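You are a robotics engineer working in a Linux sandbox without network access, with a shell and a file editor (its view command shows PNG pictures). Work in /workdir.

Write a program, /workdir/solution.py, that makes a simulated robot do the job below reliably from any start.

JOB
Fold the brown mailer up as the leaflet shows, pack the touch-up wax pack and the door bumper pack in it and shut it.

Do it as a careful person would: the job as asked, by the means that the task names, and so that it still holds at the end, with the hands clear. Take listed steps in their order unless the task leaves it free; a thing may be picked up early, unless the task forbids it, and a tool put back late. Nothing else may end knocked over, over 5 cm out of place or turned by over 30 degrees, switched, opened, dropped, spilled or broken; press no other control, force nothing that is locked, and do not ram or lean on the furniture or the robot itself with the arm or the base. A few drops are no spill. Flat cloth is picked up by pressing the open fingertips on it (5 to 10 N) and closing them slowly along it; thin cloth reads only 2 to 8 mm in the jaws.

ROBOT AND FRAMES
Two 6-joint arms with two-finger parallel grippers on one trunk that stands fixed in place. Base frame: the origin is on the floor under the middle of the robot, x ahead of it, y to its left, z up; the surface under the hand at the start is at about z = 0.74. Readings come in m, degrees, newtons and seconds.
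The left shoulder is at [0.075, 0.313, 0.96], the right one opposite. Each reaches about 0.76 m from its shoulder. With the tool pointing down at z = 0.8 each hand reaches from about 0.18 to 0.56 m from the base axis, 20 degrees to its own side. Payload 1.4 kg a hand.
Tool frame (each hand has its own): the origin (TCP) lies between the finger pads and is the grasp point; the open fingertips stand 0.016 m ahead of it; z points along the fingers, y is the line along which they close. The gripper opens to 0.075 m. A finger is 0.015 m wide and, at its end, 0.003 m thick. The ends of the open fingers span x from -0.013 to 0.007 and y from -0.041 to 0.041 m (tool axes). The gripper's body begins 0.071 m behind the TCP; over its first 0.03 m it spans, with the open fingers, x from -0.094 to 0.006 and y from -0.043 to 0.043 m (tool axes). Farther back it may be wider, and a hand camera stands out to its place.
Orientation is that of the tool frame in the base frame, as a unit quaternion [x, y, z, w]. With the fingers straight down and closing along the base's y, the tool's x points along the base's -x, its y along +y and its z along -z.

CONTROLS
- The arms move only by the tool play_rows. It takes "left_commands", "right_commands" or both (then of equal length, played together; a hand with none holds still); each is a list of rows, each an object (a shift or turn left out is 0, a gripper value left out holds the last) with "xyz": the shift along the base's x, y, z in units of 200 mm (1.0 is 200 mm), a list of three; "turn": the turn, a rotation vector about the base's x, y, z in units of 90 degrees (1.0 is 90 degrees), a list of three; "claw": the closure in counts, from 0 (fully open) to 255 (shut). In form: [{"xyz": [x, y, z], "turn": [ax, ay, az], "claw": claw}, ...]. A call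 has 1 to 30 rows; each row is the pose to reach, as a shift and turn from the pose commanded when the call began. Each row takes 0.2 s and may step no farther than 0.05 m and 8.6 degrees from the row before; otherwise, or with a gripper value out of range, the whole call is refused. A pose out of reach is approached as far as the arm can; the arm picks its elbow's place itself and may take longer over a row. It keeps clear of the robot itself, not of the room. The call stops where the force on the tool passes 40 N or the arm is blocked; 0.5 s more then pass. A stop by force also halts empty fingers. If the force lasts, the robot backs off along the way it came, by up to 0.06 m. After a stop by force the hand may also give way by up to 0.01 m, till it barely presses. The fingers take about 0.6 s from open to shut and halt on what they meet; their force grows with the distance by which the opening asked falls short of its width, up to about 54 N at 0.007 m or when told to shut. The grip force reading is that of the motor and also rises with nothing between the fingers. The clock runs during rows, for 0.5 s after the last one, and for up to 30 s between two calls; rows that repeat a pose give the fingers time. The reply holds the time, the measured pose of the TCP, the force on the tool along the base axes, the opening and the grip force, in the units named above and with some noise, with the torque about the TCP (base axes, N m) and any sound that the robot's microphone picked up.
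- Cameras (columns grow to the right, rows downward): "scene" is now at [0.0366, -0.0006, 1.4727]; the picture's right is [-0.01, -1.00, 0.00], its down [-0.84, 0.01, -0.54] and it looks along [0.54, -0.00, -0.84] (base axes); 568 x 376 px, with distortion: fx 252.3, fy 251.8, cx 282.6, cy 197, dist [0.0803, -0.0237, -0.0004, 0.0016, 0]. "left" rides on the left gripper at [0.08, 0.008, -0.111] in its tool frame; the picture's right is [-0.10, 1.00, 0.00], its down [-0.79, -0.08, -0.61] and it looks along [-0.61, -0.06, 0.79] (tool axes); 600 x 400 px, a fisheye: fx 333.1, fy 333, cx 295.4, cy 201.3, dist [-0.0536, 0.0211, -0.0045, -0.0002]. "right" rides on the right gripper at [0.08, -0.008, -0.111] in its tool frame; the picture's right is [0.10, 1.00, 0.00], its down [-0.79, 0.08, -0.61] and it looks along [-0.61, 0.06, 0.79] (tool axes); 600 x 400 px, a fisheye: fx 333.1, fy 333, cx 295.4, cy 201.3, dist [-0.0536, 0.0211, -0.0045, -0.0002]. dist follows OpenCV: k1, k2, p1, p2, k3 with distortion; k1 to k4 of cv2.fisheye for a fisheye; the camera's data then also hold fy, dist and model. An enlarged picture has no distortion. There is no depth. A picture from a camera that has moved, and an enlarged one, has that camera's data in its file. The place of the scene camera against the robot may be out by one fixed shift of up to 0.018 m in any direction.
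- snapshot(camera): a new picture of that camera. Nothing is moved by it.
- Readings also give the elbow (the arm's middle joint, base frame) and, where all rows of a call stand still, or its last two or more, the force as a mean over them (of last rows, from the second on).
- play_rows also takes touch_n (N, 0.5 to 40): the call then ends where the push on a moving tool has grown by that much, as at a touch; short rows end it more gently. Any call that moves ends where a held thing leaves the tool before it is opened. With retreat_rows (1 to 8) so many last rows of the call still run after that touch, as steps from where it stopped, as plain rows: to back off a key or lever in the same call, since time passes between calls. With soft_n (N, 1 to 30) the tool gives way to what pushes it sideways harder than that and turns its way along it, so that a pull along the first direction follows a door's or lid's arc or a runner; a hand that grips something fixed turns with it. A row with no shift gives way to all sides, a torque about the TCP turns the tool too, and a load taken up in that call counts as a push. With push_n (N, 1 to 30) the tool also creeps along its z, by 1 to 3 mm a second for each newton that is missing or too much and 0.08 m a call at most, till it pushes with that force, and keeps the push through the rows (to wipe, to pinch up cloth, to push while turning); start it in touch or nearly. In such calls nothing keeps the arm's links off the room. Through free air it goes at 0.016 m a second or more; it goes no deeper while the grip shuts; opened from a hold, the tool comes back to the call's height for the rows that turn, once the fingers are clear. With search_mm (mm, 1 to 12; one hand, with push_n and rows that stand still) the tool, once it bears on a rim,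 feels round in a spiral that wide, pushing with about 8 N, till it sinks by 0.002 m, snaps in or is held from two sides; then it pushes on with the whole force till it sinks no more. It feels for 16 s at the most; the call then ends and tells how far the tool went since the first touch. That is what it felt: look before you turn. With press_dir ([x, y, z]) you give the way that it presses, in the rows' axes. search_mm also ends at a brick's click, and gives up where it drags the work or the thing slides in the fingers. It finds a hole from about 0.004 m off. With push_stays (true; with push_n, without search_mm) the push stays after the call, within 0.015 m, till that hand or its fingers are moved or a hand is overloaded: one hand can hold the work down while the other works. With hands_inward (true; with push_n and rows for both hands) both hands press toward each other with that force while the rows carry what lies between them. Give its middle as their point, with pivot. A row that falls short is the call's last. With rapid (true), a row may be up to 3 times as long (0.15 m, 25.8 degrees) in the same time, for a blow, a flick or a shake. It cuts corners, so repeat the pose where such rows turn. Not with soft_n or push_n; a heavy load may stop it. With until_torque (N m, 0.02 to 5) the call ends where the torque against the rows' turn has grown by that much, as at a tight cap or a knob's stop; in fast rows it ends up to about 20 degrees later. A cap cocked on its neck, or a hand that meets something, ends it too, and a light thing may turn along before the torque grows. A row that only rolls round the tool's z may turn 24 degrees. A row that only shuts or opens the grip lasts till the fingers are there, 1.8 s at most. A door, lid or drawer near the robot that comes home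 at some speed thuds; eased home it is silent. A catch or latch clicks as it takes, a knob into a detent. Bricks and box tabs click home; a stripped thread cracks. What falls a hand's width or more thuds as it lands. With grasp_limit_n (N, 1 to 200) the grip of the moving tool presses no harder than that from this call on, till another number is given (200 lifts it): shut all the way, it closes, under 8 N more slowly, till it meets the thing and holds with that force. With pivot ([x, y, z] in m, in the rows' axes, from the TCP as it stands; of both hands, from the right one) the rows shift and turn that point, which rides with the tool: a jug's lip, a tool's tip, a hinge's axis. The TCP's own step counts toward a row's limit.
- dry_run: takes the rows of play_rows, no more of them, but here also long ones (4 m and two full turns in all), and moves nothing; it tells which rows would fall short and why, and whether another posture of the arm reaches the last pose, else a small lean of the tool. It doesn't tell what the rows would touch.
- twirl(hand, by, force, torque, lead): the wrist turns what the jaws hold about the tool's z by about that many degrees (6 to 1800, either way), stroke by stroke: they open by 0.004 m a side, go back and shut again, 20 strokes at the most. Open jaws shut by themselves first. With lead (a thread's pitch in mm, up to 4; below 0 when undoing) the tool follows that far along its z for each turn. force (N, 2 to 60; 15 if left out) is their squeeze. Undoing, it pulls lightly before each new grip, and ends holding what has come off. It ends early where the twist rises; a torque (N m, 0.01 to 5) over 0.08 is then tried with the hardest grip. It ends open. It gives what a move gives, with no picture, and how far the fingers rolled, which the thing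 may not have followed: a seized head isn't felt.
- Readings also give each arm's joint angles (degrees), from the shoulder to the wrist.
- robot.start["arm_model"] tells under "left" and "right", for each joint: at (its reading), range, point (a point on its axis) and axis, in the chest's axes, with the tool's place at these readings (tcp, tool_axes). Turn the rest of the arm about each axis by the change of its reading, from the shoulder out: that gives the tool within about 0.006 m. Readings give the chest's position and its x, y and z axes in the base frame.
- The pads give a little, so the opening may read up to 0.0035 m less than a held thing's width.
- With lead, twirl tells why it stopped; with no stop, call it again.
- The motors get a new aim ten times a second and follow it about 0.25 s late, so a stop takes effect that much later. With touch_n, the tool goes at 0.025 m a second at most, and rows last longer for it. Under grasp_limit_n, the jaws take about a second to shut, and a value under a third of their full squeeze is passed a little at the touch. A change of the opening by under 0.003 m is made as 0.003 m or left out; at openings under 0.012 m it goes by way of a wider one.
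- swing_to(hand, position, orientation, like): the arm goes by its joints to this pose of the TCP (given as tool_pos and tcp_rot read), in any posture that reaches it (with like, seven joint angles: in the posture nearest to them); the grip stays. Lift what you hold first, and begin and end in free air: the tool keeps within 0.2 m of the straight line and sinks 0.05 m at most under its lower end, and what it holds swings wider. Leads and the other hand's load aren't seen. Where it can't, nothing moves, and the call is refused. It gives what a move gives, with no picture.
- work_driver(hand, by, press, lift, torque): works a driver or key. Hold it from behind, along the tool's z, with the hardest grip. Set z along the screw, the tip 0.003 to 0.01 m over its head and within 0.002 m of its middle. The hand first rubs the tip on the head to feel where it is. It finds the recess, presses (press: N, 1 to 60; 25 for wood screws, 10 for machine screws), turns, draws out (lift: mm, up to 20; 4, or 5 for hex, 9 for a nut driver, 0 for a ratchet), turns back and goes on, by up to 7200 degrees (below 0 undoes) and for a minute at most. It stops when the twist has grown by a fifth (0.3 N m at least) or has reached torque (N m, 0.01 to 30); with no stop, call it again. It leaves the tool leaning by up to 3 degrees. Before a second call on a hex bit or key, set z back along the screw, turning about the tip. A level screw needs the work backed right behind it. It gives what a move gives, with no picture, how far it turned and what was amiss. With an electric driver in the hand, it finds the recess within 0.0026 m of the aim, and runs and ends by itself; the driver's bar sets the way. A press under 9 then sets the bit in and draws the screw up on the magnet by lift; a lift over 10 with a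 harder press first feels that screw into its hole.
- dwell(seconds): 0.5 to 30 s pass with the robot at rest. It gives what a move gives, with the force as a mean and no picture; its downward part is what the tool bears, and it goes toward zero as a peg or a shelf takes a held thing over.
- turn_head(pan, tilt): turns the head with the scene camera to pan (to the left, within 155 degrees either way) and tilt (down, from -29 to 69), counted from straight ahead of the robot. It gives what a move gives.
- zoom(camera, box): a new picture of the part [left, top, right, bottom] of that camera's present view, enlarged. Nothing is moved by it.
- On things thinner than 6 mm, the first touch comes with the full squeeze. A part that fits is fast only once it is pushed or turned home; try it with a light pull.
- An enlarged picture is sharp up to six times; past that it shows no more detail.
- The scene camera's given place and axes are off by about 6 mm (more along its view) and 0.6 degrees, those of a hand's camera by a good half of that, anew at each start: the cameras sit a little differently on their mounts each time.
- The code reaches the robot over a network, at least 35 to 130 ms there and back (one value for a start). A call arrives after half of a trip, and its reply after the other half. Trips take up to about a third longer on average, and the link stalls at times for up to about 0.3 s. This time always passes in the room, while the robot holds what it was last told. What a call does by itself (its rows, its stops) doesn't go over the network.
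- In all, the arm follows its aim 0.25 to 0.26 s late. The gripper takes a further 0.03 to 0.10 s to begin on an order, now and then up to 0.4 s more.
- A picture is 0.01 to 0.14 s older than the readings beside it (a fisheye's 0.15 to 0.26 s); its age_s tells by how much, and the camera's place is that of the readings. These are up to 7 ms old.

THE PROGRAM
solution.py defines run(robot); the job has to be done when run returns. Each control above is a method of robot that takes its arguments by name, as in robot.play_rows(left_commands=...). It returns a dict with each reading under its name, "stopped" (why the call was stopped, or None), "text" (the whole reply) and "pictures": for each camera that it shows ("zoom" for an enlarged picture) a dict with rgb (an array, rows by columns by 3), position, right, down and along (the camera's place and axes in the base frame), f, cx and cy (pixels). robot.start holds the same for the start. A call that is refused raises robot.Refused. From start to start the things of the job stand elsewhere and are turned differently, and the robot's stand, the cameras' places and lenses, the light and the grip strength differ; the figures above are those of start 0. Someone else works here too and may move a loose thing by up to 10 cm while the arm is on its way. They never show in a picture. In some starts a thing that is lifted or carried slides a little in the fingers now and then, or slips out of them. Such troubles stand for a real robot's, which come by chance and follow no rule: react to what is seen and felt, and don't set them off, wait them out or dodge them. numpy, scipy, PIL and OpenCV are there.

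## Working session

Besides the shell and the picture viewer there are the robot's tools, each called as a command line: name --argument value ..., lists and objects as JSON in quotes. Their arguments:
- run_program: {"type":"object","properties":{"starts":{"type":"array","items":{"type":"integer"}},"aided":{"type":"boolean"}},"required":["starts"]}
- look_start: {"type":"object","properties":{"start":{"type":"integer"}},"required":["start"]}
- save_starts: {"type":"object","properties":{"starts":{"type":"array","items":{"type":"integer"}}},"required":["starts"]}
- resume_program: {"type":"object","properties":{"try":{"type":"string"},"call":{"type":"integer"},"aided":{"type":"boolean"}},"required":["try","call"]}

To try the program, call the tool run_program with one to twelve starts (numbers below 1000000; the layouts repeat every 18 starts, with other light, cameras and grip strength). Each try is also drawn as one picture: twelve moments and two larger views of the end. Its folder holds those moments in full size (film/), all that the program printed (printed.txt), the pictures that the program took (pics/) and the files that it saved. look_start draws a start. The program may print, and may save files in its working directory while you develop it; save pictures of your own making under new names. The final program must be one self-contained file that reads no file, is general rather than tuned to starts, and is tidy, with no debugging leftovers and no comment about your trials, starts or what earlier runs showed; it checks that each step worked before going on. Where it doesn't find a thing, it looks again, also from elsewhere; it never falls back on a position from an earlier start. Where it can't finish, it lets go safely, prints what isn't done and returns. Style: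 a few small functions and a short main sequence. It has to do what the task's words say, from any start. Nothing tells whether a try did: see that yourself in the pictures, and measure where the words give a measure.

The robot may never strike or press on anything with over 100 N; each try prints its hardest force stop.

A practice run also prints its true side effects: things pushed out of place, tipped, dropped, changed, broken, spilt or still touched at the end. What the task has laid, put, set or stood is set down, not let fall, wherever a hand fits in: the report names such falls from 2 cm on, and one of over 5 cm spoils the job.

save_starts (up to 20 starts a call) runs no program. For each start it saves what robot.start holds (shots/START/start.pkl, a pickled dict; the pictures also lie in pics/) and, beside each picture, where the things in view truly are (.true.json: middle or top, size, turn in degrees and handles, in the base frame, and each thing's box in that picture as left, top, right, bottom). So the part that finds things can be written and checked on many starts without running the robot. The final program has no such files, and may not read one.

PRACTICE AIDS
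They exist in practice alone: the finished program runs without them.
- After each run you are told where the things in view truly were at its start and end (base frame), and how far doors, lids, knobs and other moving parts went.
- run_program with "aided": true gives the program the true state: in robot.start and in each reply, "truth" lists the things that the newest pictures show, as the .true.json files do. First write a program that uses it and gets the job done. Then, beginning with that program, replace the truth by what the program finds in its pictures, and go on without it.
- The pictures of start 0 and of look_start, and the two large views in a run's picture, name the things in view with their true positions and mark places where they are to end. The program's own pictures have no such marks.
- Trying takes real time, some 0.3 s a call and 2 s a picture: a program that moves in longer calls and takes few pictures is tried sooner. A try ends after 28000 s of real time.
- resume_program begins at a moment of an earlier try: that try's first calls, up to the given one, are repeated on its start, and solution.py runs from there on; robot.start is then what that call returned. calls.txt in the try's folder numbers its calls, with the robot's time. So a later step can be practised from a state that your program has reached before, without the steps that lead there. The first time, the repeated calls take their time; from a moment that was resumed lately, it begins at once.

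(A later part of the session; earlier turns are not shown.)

```bash
cd /workdir; ls; wc -l src/*.py *.py
```

```text
__pycache__
chk.py
core.py
d1.py
d2.py
d3.py
d4.py
e.py
fake.py
fitj.py
l.sh
lib.py
log.txt
mk.sh
old
pics
runs
shots
solution.py
src
start0
t1.py
t10.py
t2.py
t3.py
t4.py
t5.py
t6.py
t7.py
t8.py
t9.py
tmp
tools.py
vis.py
x.py
xc.py
   153 src/a_model.py
   149 src/b_sight.py
   173 src/c_arm.py
   173 src/d_calib.py
    65 src/dev.py
   120 src/e_steps.py
    69 src/f_fold.py
    75 chk.py
   837 core.py
    11 d1.py
     8 d2.py
     4 d3.py
     3 d4.py
    15 e.py
    30 fake.py
    20 fitj.py
   125 lib.py
   944 solution.py
    17 t1.py
    18 t10.py
    18 t2.py
    36 t3.py
    10 t4.py
    18 t5.py
    50 t6.py
    16 t7.py
     7 t8.py
    17 t9.py
    35 tools.py
   146 vis.py
    21 x.py
    20 xc.py
  3403 total
```

```bash
cd /workdir; cat src/a_model.py src/b_sight.py src/c_arm.py
```

```text
"""Folds a flat mailer into a box, packs it and shuts it.

Lengths are in mm, angles in degrees and forces in N. The mailer's own frame has its origin on the table under
the middle of the box floor, u toward the lid, v to the left and h upward.
"""
from collections import namedtuple

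import cv2
import numpy as np
from scipy.ndimage import gaussian_filter1d
from scipy.spatial.transform import Rotation

TABLE = 740.0
CARD = 2.8
SIDES = {"left": 1, "right": -1}
UP = np.array([0, 0, 1.0])


class Trouble(Exception):
    """A step could not be done."""


def unit(vectors):
    vectors = np.asarray(vectors, float)
    return vectors / (np.linalg.norm(vectors, axis=-1, keepdims=True) + 1e-12)


def spin(*vector):
    """The rotation matrix of a rotation vector."""
    return cv2.Rodrigues(np.radians(np.array(vector, float)))[0]


def turn_between(before, after):
    return Rotation.from_matrix(after @ before.T).as_rotvec(degrees=True)


def sin(angle):
    return np.sin(np.radians(angle))


def cos(angle):
    return np.cos(np.radians(angle))


# ---------------------------------------------------------------- the mailer's shape

Panel = namedtuple("Panel", "parent hinge outward outline")
Marks = namedtuple("Marks", "points halves normals kinds")
EDGE, CREASE, SLOT, HIDDEN = range(4)


def blank_panels():
    """The panels of the flat blank, each creased onto its parent."""
    def strip(near, far, half):
        return [(near, -half), (far, -half), (far, half), (near, half)]

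    def panel(parent, hinge, outward, outline):
        return Panel(parent, np.array([*hinge, 0.0]), np.array([*outward, 0.0]), np.array(outline, float))

    tuck = [(228.6, 77.3), (263.2, 77.3), (274.2, 74.4), (282.3, 66.3), (285.2, 55.3)]
    ear = np.array([(59.7, 90.2), (59.7, 138.3), (63.7, 142.3), (101.3, 142.3), (115.8, 117.8), (117.3, 90.2)])
    wing = [(122, 82.3), (123.3, 90.8), (129, 102.6), (144.9, 119.5), (167.5, 135.7), (203.5, 135.7), (222, 82.3)]
    panels = {
        "floor": panel(None, (0, 0), (1, 0), strip(-56.6, 56.6, 93.2)),
        "front wall": panel("floor", (-56.6, 0), (-1, 0), strip(-119, -56.6, 90.2)),
        "back wall": panel("floor", (56.6, 0), (1, 0), strip(56.6, 119.3, 90.2)),
        "lid": panel("back wall", (119.3, 0), (1, 0), strip(119.3, 228.6, 82.3)),
        "tuck flap": panel("lid", (228.6, 0), (1, 0), tuck + [(u, -v) for u, v in tuck[::-1]]),
    }
    for side, sign in SIDES.items():
        for name, parent, outline in (
                ("front ear", "front wall", ear * (-1, 1)),
                ("back ear", "back wall", ear),
                ("lid wing", "lid", wing),
                ("outer wall", "floor", [(-57.8, 93.2), (-57.8, 156.4), (57.8, 156.4), (57.8, 93.2)]),
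                ("wall top", f"{side} outer wall", [(-53.8, 156.4), (-53.5, 163.2), (53.5, 163.2), (53.8, 156.4)]),
                ("inner wall", f"{side} wall top", [(-53.5, 163.2), (-50.8, 223.8), (50.8, 223.8), (53.5, 163.2)])):
            outline = np.array(outline) * (1, sign)
            panels[f"{side} {name}"] = panel(parent, (0, outline[0, 1]), (0, sign), outline)
    return panels


PANELS = blank_panels()


def crease_at(name, point):
    """The panel whose crease runs through this point of a panel's outline, if any."""
    for other, (parent, hinge, outward, outline) in PANELS.items():
        if parent and name in (other, parent) and abs((point - hinge[:2]) @ outward[:2]) < 0.1:
            ends = outline[abs((outline - hinge[:2]) @ outward[:2]) < 0.1] @ outward[[1, 0]]
            if ends.min() <= point @ outward[[1, 0]] <= ends.max():
                return other
    return None


def blank_marks():
    """Short straight pieces of the cut edges, creases and slots, and the panel that each lies on."""
    lines = [("floor", np.array((18, 86.7)) * (u, v), np.array((41, 86.7)) * (u, v), SLOT)
             for u in (1, -1) for v in (1, -1)]
    for name, panel in PANELS.items():
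        lines += [(name, a, b, EDGE) for a, b in zip(panel.outline, np.roll(panel.outline, -1, 0))]
    rows = []
    for name, a, b, kind in lines:
        length = np.linalg.norm(b - a)
        count = int(np.ceil(length / 20))
        normal = unit(b - a)[::-1] * (1, -1)
        normal *= np.sign(normal @ (a - PANELS[name].outline.mean(0)))
        for point in a + np.outer(np.arange(count) + 0.5, b - a) / count:
            crease = crease_at(name, point)
            tab = abs(point[1]) > 223 and 12 < abs(point[0]) < 38
            notch = point[0] < -118 and abs(point[1]) < 14
            if crease in (None, name) and not tab and not notch and length > 4:
                rows.append((name, [*point, 0], [*(b - a) / count / 2, 0], [*normal, 0], CREASE if crease else kind))
    owners, *columns = map(np.array, zip(*rows))
    return owners, Marks(*columns)


OWNERS, MARKS = blank_marks()


def panel_frames(shape):
    """Axes and origin of each panel for a shape: the mailer's x, y and yaw and the angles of its creases."""
    frames = {"floor": (spin(0, 0, shape["yaw"]), np.array([shape["x"], shape["y"], TABLE + CARD / 2]))}
    for name, (parent, hinge, outward, _) in PANELS.items():
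        if parent:
            axes, origin = frames[parent]
            folded = axes @ spin(*np.array([outward[1], -outward[0], 0]) * shape.get(name, 0))
            frames[name] = folded, origin + (axes - folded) @ hinge
    return frames


def hidden_points(frames, points, eye):
    """Which of the points lie behind a panel, seen from the eye."""
    hidden = np.zeros(len(points), bool)
    for name, (axes, origin) in frames.items():
        local, seer, corners = (points - origin) @ axes, (eye - origin) @ axes, PANELS[name].outline
        crossing = local + (seer - local) * local[:, 2:] / (local[:, 2:] - seer[2])
        sides, rays = np.roll(corners, -1, 0) - corners, crossing[:, None, :2] - corners
        turns = sides[:, 0] * rays[..., 1] - sides[:, 1] * rays[..., 0]
        hidden |= (local[:, 2] * np.sign(seer[2]) < -CARD) & ((turns > 0).all(1) | (turns < 0).all(1))
    return hidden


def placed_marks(shape, eye):
    """The marks in the base frame, on the face of the card that is turned to the eye."""
    frames = panel_frames(shape)
    axes, origins = map(np.array, zip(*(frames[name] for name in OWNERS)))
    points, halves, normals = (np.einsum("nij,nj->ni", axes, column) for column in MARKS[:3])
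    facing = np.sign(((eye - origins - points) * axes[:, :, 2]).sum(1))
    points = points + origins + axes[:, :, 2] * facing[:, None] * CARD / 2
    folded = np.array([shape.get(name, 0) > 25 for name in OWNERS]) & (MARKS.kinds == CREASE)
    kinds = np.where(folded | hidden_points(frames, points, eye), HIDDEN, MARKS.kinds)
    return Marks(points, halves, normals, kinds)


# ---------------------------------------------------------------- pictures

Camera = namedtuple("Camera", "origin axes")


def shifted(camera, change, pivot):
    """The camera shifted by change[:3] and turned by change[3:] about the pivot."""
    turn = spin(*change[3:])
    return Camera(pivot + turn @ (camera.origin - pivot) + change[:3], turn @ camera.axes)


class View:
    """A picture with its lens and the camera's place."""

    def __init__(self, picture):
        self.picture = picture
        self.camera = Camera(np.array(picture["position"]) * 1e3,
                             np.array([picture["right"], picture["down"], picture["along"]]).T)
        self.colours = cv2.GaussianBlur(np.log(picture["rgb"].astype(np.float32) + 8), (0, 0), 0.7)
        self.masks = None

    def project(self, points, camera=None):
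        camera, lens = camera or self.camera, self.picture
        x, y, z = np.moveaxis((points - camera.origin) @ camera.axes, -1, 0)
        k = lens.get("dist", np.zeros(5))
        if lens.get("model") == "fisheye":
            radius = np.hypot(x, y) + 1e-9
            angle = np.minimum(np.arctan2(radius, z), 1.4)
            gain = angle * np.polyval([k[3], k[2], k[1], k[0], 1], angle ** 2) / radius
            x, y = x * gain, y * gain
        else:
            x, y = x / z, y / z
            square = x * x + y * y
            gain = np.polyval([k[4], k[1], k[0], 1], square) + 2 * (k[2] * y + k[3] * x)
            x, y = x * gain + k[3] * square, y * gain + k[2] * square
        return np.stack([lens["f"] * x + lens["cx"], lens.get("fy", lens["f"]) * y + lens["cy"]], -1)

    def sample(self, pixels, image=None):
        image = self.colours if image is None else image
        grid = pixels.reshape(-1, pixels.shape[-2], 2).astype(np.float32)
        values = cv2.remap(image, grid, None, cv2.INTER_LINEAR, borderMode=cv2.BORDER_REPLICATE)
        return values.reshape(pixels.shape[:-1] + image.shape[2:])

    def shows(self, pixels, margin=3):
        return ((pixels > margin) & (pixels < np.array(self.colours.shape[1::-1]) - 1 - margin)).all(-1)

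    def mask_strangers(self, card_pixels):
        """Marks what is not brown: near something dark and grey (an arm), and grey at all."""
        soft = cv2.blur(self.colours, (3, 3))
        warmth, light = soft[..., 0] - soft[..., 2], soft[..., 1]
        card_warmth, card_light = self.sample(card_pixels[None], np.dstack([warmth, light]))[0].T
        brown = np.percentile(card_warmth, 70)
        grey = cv2.morphologyEx(np.uint8(warmth < 0.45 * brown), cv2.MORPH_OPEN, np.ones((9, 9)))
        dark = cv2.dilate(grey & (light < np.median(card_light[card_warmth >= brown])), np.ones((7, 7)))
        self.masks = np.dstack([dark, grey]).astype(np.float32)


def cross_sections(view, marks, camera, reach):
    """For each mark: its pixel, its normal there, px per mm along that, and a strip of pixels across it."""
    points, halves, normals, _ = marks
    middle, start, end, beside = view.project(np.array([points, points - halves, points + halves, points + normals]), camera)
    along = 0.42 * (end - start)
    across = unit(along)[:, ::-1] * (1, -1)
    scale = (across * (beside - middle)).sum(1)
    across *= np.where(scale < 0, -1, 1)[:, None]
    strips = (middle[:, None, None] + along[:, None, None] * np.linspace(-1, 1, 10)[:, None, None]
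              + across[:, None, None] * np.arange(-reach, reach + 1)[:, None])
    return middle, across, abs(scale), strips


def card_evidence(view, marks, camera, reach):
    """How clearly each mark of the card shows at each offset across it."""
    middle, across, scale, strips = cross_sections(view, marks, camera, reach + 10)
    if view.masks is None:
        view.mask_strangers(middle[view.shows(middle)])
    colours = view.sample(strips).mean(1)
    dark, grey = np.moveaxis(view.sample(strips, view.masks).mean(1), -1, 0)
    slope = gaussian_filter1d(colours, 0.8, axis=1, order=1)
    strength = np.hypot(slope.mean(-1), 1.5 * (slope[..., 0] - slope[..., 2])) / 0.04 * np.roll(grey < 0.3, 4, 1)
    slot = marks.kinds == SLOT
    width = np.clip(np.where(slot, 2.4, 1.7) * scale, 1, 5)
    for size in 1, 1.4, 2, 2.8, 4, 5.6:
        lines = (marks.kinds != EDGE) & (abs(np.log(width / size)) <= 0.18)
        valley = gaussian_filter1d(colours[lines].mean(-1), size, axis=1, order=2, truncate=5) * size ** 2
        strength[lines] = np.maximum(valley, 0) / np.where(slot[lines], 0.3, 0.025)[:, None] * (grey[lines] < 0.9)
    length = np.linalg.norm(strips[:, 0, 0] - strips[:, -1, 0], axis=1)
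    weight = np.minimum(1, length / 12) * np.minimum(1, scale / 0.4) * np.array([0.6, 1, 3, 0])[marks.kinds]
    evidence = strength ** 2 / (1 + strength ** 2) * weight[:, None] * view.shows(strips).all(1) * (dark < 0.05)
    return middle, across, evidence[:, 10:-10]


def finger_evidence(view, marks, camera, reach):
    """How clearly the picture brightens outward across each mark of a finger's outline."""
    middle, across, _, strips = cross_sections(view, marks, camera, reach)
    slope = gaussian_filter1d(np.exp(view.sample(strips)[..., 0]).mean(1), 0.8, axis=1, order=1).clip(0) / 10
    return middle, across, slope / np.sqrt(1 + slope ** 2)


def nearest_peaks(evidence, tolerance):
    """The offset and weight of each row's best peak, favouring those within the tolerance of the middle."""
    reach = evidence.shape[1] // 2
    before, here, after = evidence[:, :-2], evidence[:, 1:-1], evidence[:, 2:]
    offsets = np.arange(1 - reach, reach)
    weights = here * (here >= before) * (here > after) * np.exp(-0.5 * (offsets / tolerance) ** 2)
    exact = offsets + np.clip((after - before) / (2 * (2 * here - before - after) + 1e-6), -0.5, 0.5)
    best = np.arange(len(here)), weights.argmax(1)
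    return exact[best], weights[best]


def sensitivity(view, model, values, middle, across):
    """How far each mark moves across itself for a unit of each of the model's values."""
    moved = [model(values + step) for step in np.eye(len(values)) * 0.01]
    return np.array([((view.project(marks.points, camera) - middle) * across).sum(1) for marks, camera in moved]).T / 0.01


def search(view, model, values, spread, reach, evidence_of=card_evidence):
    """Roughly the values, within the spread, with which model(values) = (marks, camera) meets the picture."""
    middle, across, evidence = evidence_of(view, *model(values), reach)
    near = view.shows(middle, -40)
    slopes = sensitivity(view, model, values, middle, across)[near]
    evidence = (evidence - cv2.blur(evidence, (31, 1)))[near]
    random = np.random.default_rng(0)
    guesses = random.normal(size=(15000, len(values))) * spread
    for blur in 6, 5, 4, 3, 2.5, 2:
        offsets = np.clip(np.rint(guesses @ slopes.T).astype(int) + reach, 0, 2 * reach)
        scores = gaussian_filter1d(evidence, blur, axis=1)[np.arange(len(evidence)), offsets].sum(1)
        best = guesses[np.argsort(-scores)[:100]]
        guesses = np.vstack([best, np.repeat(best, 30, 0) + random.normal(size=(3000, len(values))) * spread * blur / 20])
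    return values + best[0]


Fit = namedtuple("Fit", "values information support")


def refine(view, model, values, spread, evidence_of=card_evidence, tolerances=(5, 4, 3, 2, 2, 2)):
    """The exact values near the given ones, and how well each mark then shows."""
    prior, start = np.diag(1 / np.asarray(spread, float) ** 2), values
    for tolerance in tolerances:
        middle, across, evidence = evidence_of(view, *model(values), int(2.5 * tolerance) + 1)
        offsets, weights = nearest_peaks(evidence, tolerance)
        slopes, step = sensitivity(view, model, values, middle, across), np.zeros(len(values))
        for _ in range(4):
            trust = weights / ((tolerance / 2) ** 2 + (offsets - slopes @ step) ** 2)
            information = slopes.T @ (slopes * trust[:, None]) + prior
            step = np.linalg.solve(information, slopes.T @ (trust * offsets) - prior @ (values - start))
        values = values + step
    return Fit(values, information, weights * np.exp(-offsets ** 2 / 2))


# ---------------------------------------------------------------- arms

Goal = namedtuple("Goal", "tip axes force jaws", defaults=(np.zeros(3), None))
JOINTS = [0, 1, 3, 4, 5, 6]
TIP = 16.0
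OPEN = 75.0
DOWN = spin(0, 180, 0)
STIFFNESS = np.radians([80, 80, 80, 10, 10, 10])
FRICTION = np.array([0.27, 0.65, 0.53, 0.42, 0.42, 0.38])
FLEX = np.array([0.12, 0.12, 0.15, 0.3, 0.5, 0.5])


class Arm:
    """An arm's joints: what they read, how far that is off, and what to command so that the fingertips arrive."""

    def __init__(self, side, start):
        model, chest = start["arm_model"][side], np.array(start["chest axes"]).T
        self.side, self.sign = side, SIDES[side]
        self.home, self.limits = np.array(model["at"])[JOINTS], np.array(model["range"])[JOINTS]
        self.pivots = (np.array(model["point"])[JOINTS] @ chest.T + start["chest position"]) * 1e3
        self.shafts = unit(np.array(model["axis"])[JOINTS] @ chest.T)
        self.axes = Rotation.from_matrix(chest @ np.array(model["tool_axes"]).T).as_matrix()
        self.tip = (chest @ model["tcp"] + start["chest position"]) * 1e3 + TIP * self.axes[:, 2]
        self.offsets, self.friction, self.joints = np.zeros(6), FRICTION, self.home
        self.read(start)
        self.restart()

    def read(self, reply):
        self.read_axes = Rotation.from_quat(reply[f"{self.side}_tcp_rot"]).as_matrix()
        self.read_tip = np.array(reply[f"{self.side}_tool_pos"]) * 1e3 + TIP * self.read_axes[:, 2]
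        self.joints = self.solve(self.read_tip, self.read_axes, np.array(reply[f"{self.side}_joint angles"])[JOINTS])
        self.width = reply[f"{self.side}_grip_width"] * 1e3

    def restart(self):
        """Takes the place where the arm stands as the one that it was sent to."""
        self.command, self.aim, self.drift = Goal(self.read_tip, self.read_axes), self.joints, np.zeros(6)
        self.goal = Goal(*self.true_pose())

    def chain(self, joints):
        """Fingertip, tool axes, and each joint's pivot and shaft."""
        turn, shift, pivots, shafts = np.eye(3), np.zeros(3), [], []
        for pivot, shaft, angle in zip(self.pivots, self.shafts, joints - self.home):
            pivots.append(turn @ pivot + shift)
            shafts.append(turn @ shaft)
            turn = turn @ spin(*shaft * angle)
            shift = pivots[-1] - turn @ pivot
        return turn @ self.tip + shift, turn @ self.axes, np.array(pivots), np.array(shafts)

    def solve(self, tip, axes, joints):
        for _ in range(60):
            at, turned, pivots, shafts = self.chain(joints)
            miss = np.r_[tip - at, 4 * turn_between(turned, axes)]
            if np.linalg.norm(miss) < 0.02:
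                break
            slopes = np.vstack([np.radians(np.cross(shafts, at - pivots)).T, 4 * shafts.T])
            step = np.linalg.solve(slopes.T @ slopes + 0.01 * np.eye(6), slopes.T @ miss)
            joints = joints + step * min(1, 15 / abs(step).max())
            joints[2] = max(joints[2], 28)
        return joints

    def torques(self, joints, force):
        """The joint torques (N m) that carry the arm's weight, and those that push the fingertip with a force."""
        tip, axes, pivots, shafts = self.chain(joints)
        centres = [pivots[0], *(pivots[1:4] + pivots[2:5]) / 2, pivots[5], tip + axes @ (-30, 0, -116)]
        weights = np.array([0, 9.8, 9.8, 3.9, 3.9, 7.8])
        moments = [weights[k:] @ (centres[k:] - pivots[k]) for k in range(6)]
        return ((shafts * np.cross(moments, (0, 0, 1))).sum(1) / 1e3,
                (shafts * np.cross(tip - pivots, force)).sum(1) / 1e3)

    def bend(self, joints):
        """By how much the true joint angles exceed those that are read."""
        return self.offsets - FLEX * self.torques(joints, np.zeros(3))[0]

    def true_pose(self, joints=None):
        joints = self.joints if joints is None else joints
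        return self.chain(joints + self.bend(joints))[:2]

    def lead(self, goal):
        """The pose to command for a goal: ahead of it by the joints' friction and by the give under the force."""
        bend = self.bend(self.aim)
        aim = self.solve(goal.tip, goal.axes, self.aim + bend) - bend
        self.drift = np.clip(self.drift + (aim - self.aim) / 0.1, -1, 1)
        self.aim, self.goal = aim, goal
        ahead = aim + self.drift * self.friction + self.torques(aim, goal.force)[1] / STIFFNESS
        return Goal(*self.chain(ahead)[:2], jaws=goal.jaws)

    def rows(self, commands):
        """The rows of one call that leads through the commanded poses."""
        (tip, axes, *_), self.command = self.command, commands[-1]
        rows = []
        for command in commands:
            shift = command.tip - tip - TIP * (command.axes - axes)[:, 2]
            rows.append({"xyz": (shift / 200).tolist(), "turn": (turn_between(axes, command.axes) / 90).tolist()})
            if command.jaws is not None:
                rows[-1]["claw"] = int(round(255 * (1 - command.jaws / OPEN)))
        return rows


def between(start, end, count):
    """Evenly spaced goals after start, up to end."""
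    turn = turn_between(start.axes, end.axes)
    opening = end.jaws if start.jaws is None else start.jaws
    return [Goal(start.tip + part * (end.tip - start.tip), spin(*part * turn) @ start.axes,
                 start.force + part * (end.force - start.force),
                 None if end.jaws is None else opening + part * (end.jaws - opening))
            for part in np.arange(1, count + 1) / count]


def in_step(routes, pace, swing):
    """Goals along the arms' routes, as many for each, at most pace (mm) and swing (degrees) apart."""
    def rows_needed(start, end):
        way = np.linalg.norm(end.tip - start.tip) + 2 * np.linalg.norm(end.force - start.force)
        return int(np.ceil(max(1, way / pace, np.linalg.norm(turn_between(start.axes, end.axes)) / swing)))
    paths = {arm: [] for arm in routes}
    for leg in range(1, max(map(len, routes.values()))):
        ends = {arm: (route[min(leg, len(route)) - 1], route[min(leg, len(route) - 1)]) for arm, route in routes.items()}
        count = max(rows_needed(*pair) for pair in ends.values())
        for arm, pair in ends.items():
            paths[arm] += between(*pair, count)
    return paths


class Rig:
    """The robot, its two arms and what is known of the mailer."""

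    def __init__(self, robot):
        self.robot = robot
        self.arms = self.left, self.right = Arm("left", robot.start), Arm("right", robot.start)
        self.shape = {}

    def call(self, name, **arguments):
        reply = getattr(self.robot, name)(**arguments)
        for arm in self.arms:
            if f"{arm.side}_tool_pos" in reply:
                arm.read(reply)
        return reply

    def move(self, routes, pace=30, **options):
        """Leads each arm through its goals; arms move together, goal by goal."""
        paths = in_step({arm: [arm.goal, *route] for arm, route in routes.items()}, pace, min(5.5, pace / 2))
        paths = in_step({arm: [arm.command, *map(arm.lead, path)] for arm, path in paths.items()}, 45, 8)
        for first in range(0, max(map(len, paths.values())), 30):
            rows = {f"{arm.side}_commands": arm.rows(path[first:first + 30]) for arm, path in paths.items()}
            reply = self.call("play_rows", **rows, **options)
            if reply["stopped"] or "out of reach" in reply["text"]:
                for arm in routes:
                    arm.restart()
                raise Trouble(f"a move was cut short ({reply['stopped'] or 'out of reach'})")
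        return reply

    def goal(self, tip, axes, force=(0, 0, 0), jaws=0):
        """A goal given in the mailer's frame."""
        yaw = spin(0, 0, self.shape["yaw"])
        return Goal(yaw @ tip + (self.shape["x"], self.shape["y"], TABLE), yaw @ axes, yaw @ force, jaws)

    def other(self, arm):
        return self.right if arm is self.left else self.left

    def place_of(self, arm):
        """Where an arm's fingertips are in the mailer's frame."""
        tip = arm.true_pose()[0]
        return (tip - (self.shape["x"], self.shape["y"], TABLE)) @ spin(0, 0, self.shape["yaw"])


def posture(arm, lean=0, pitch=0, turn=0, roll=0):
    """Tool axes: the wrist pitched toward the robot, leaned out to its own side and then swung to the front.

    The gripper's bulky side faces away from the robot; a roll of 90 turns it toward the other arm.
    """
    return (spin(0, 0, arm.sign * turn) @ spin(-arm.sign * lean, 0, 0) @ spin(0, -pitch, 0) @ DOWN
            @ spin(0, 0, arm.sign * roll))
```

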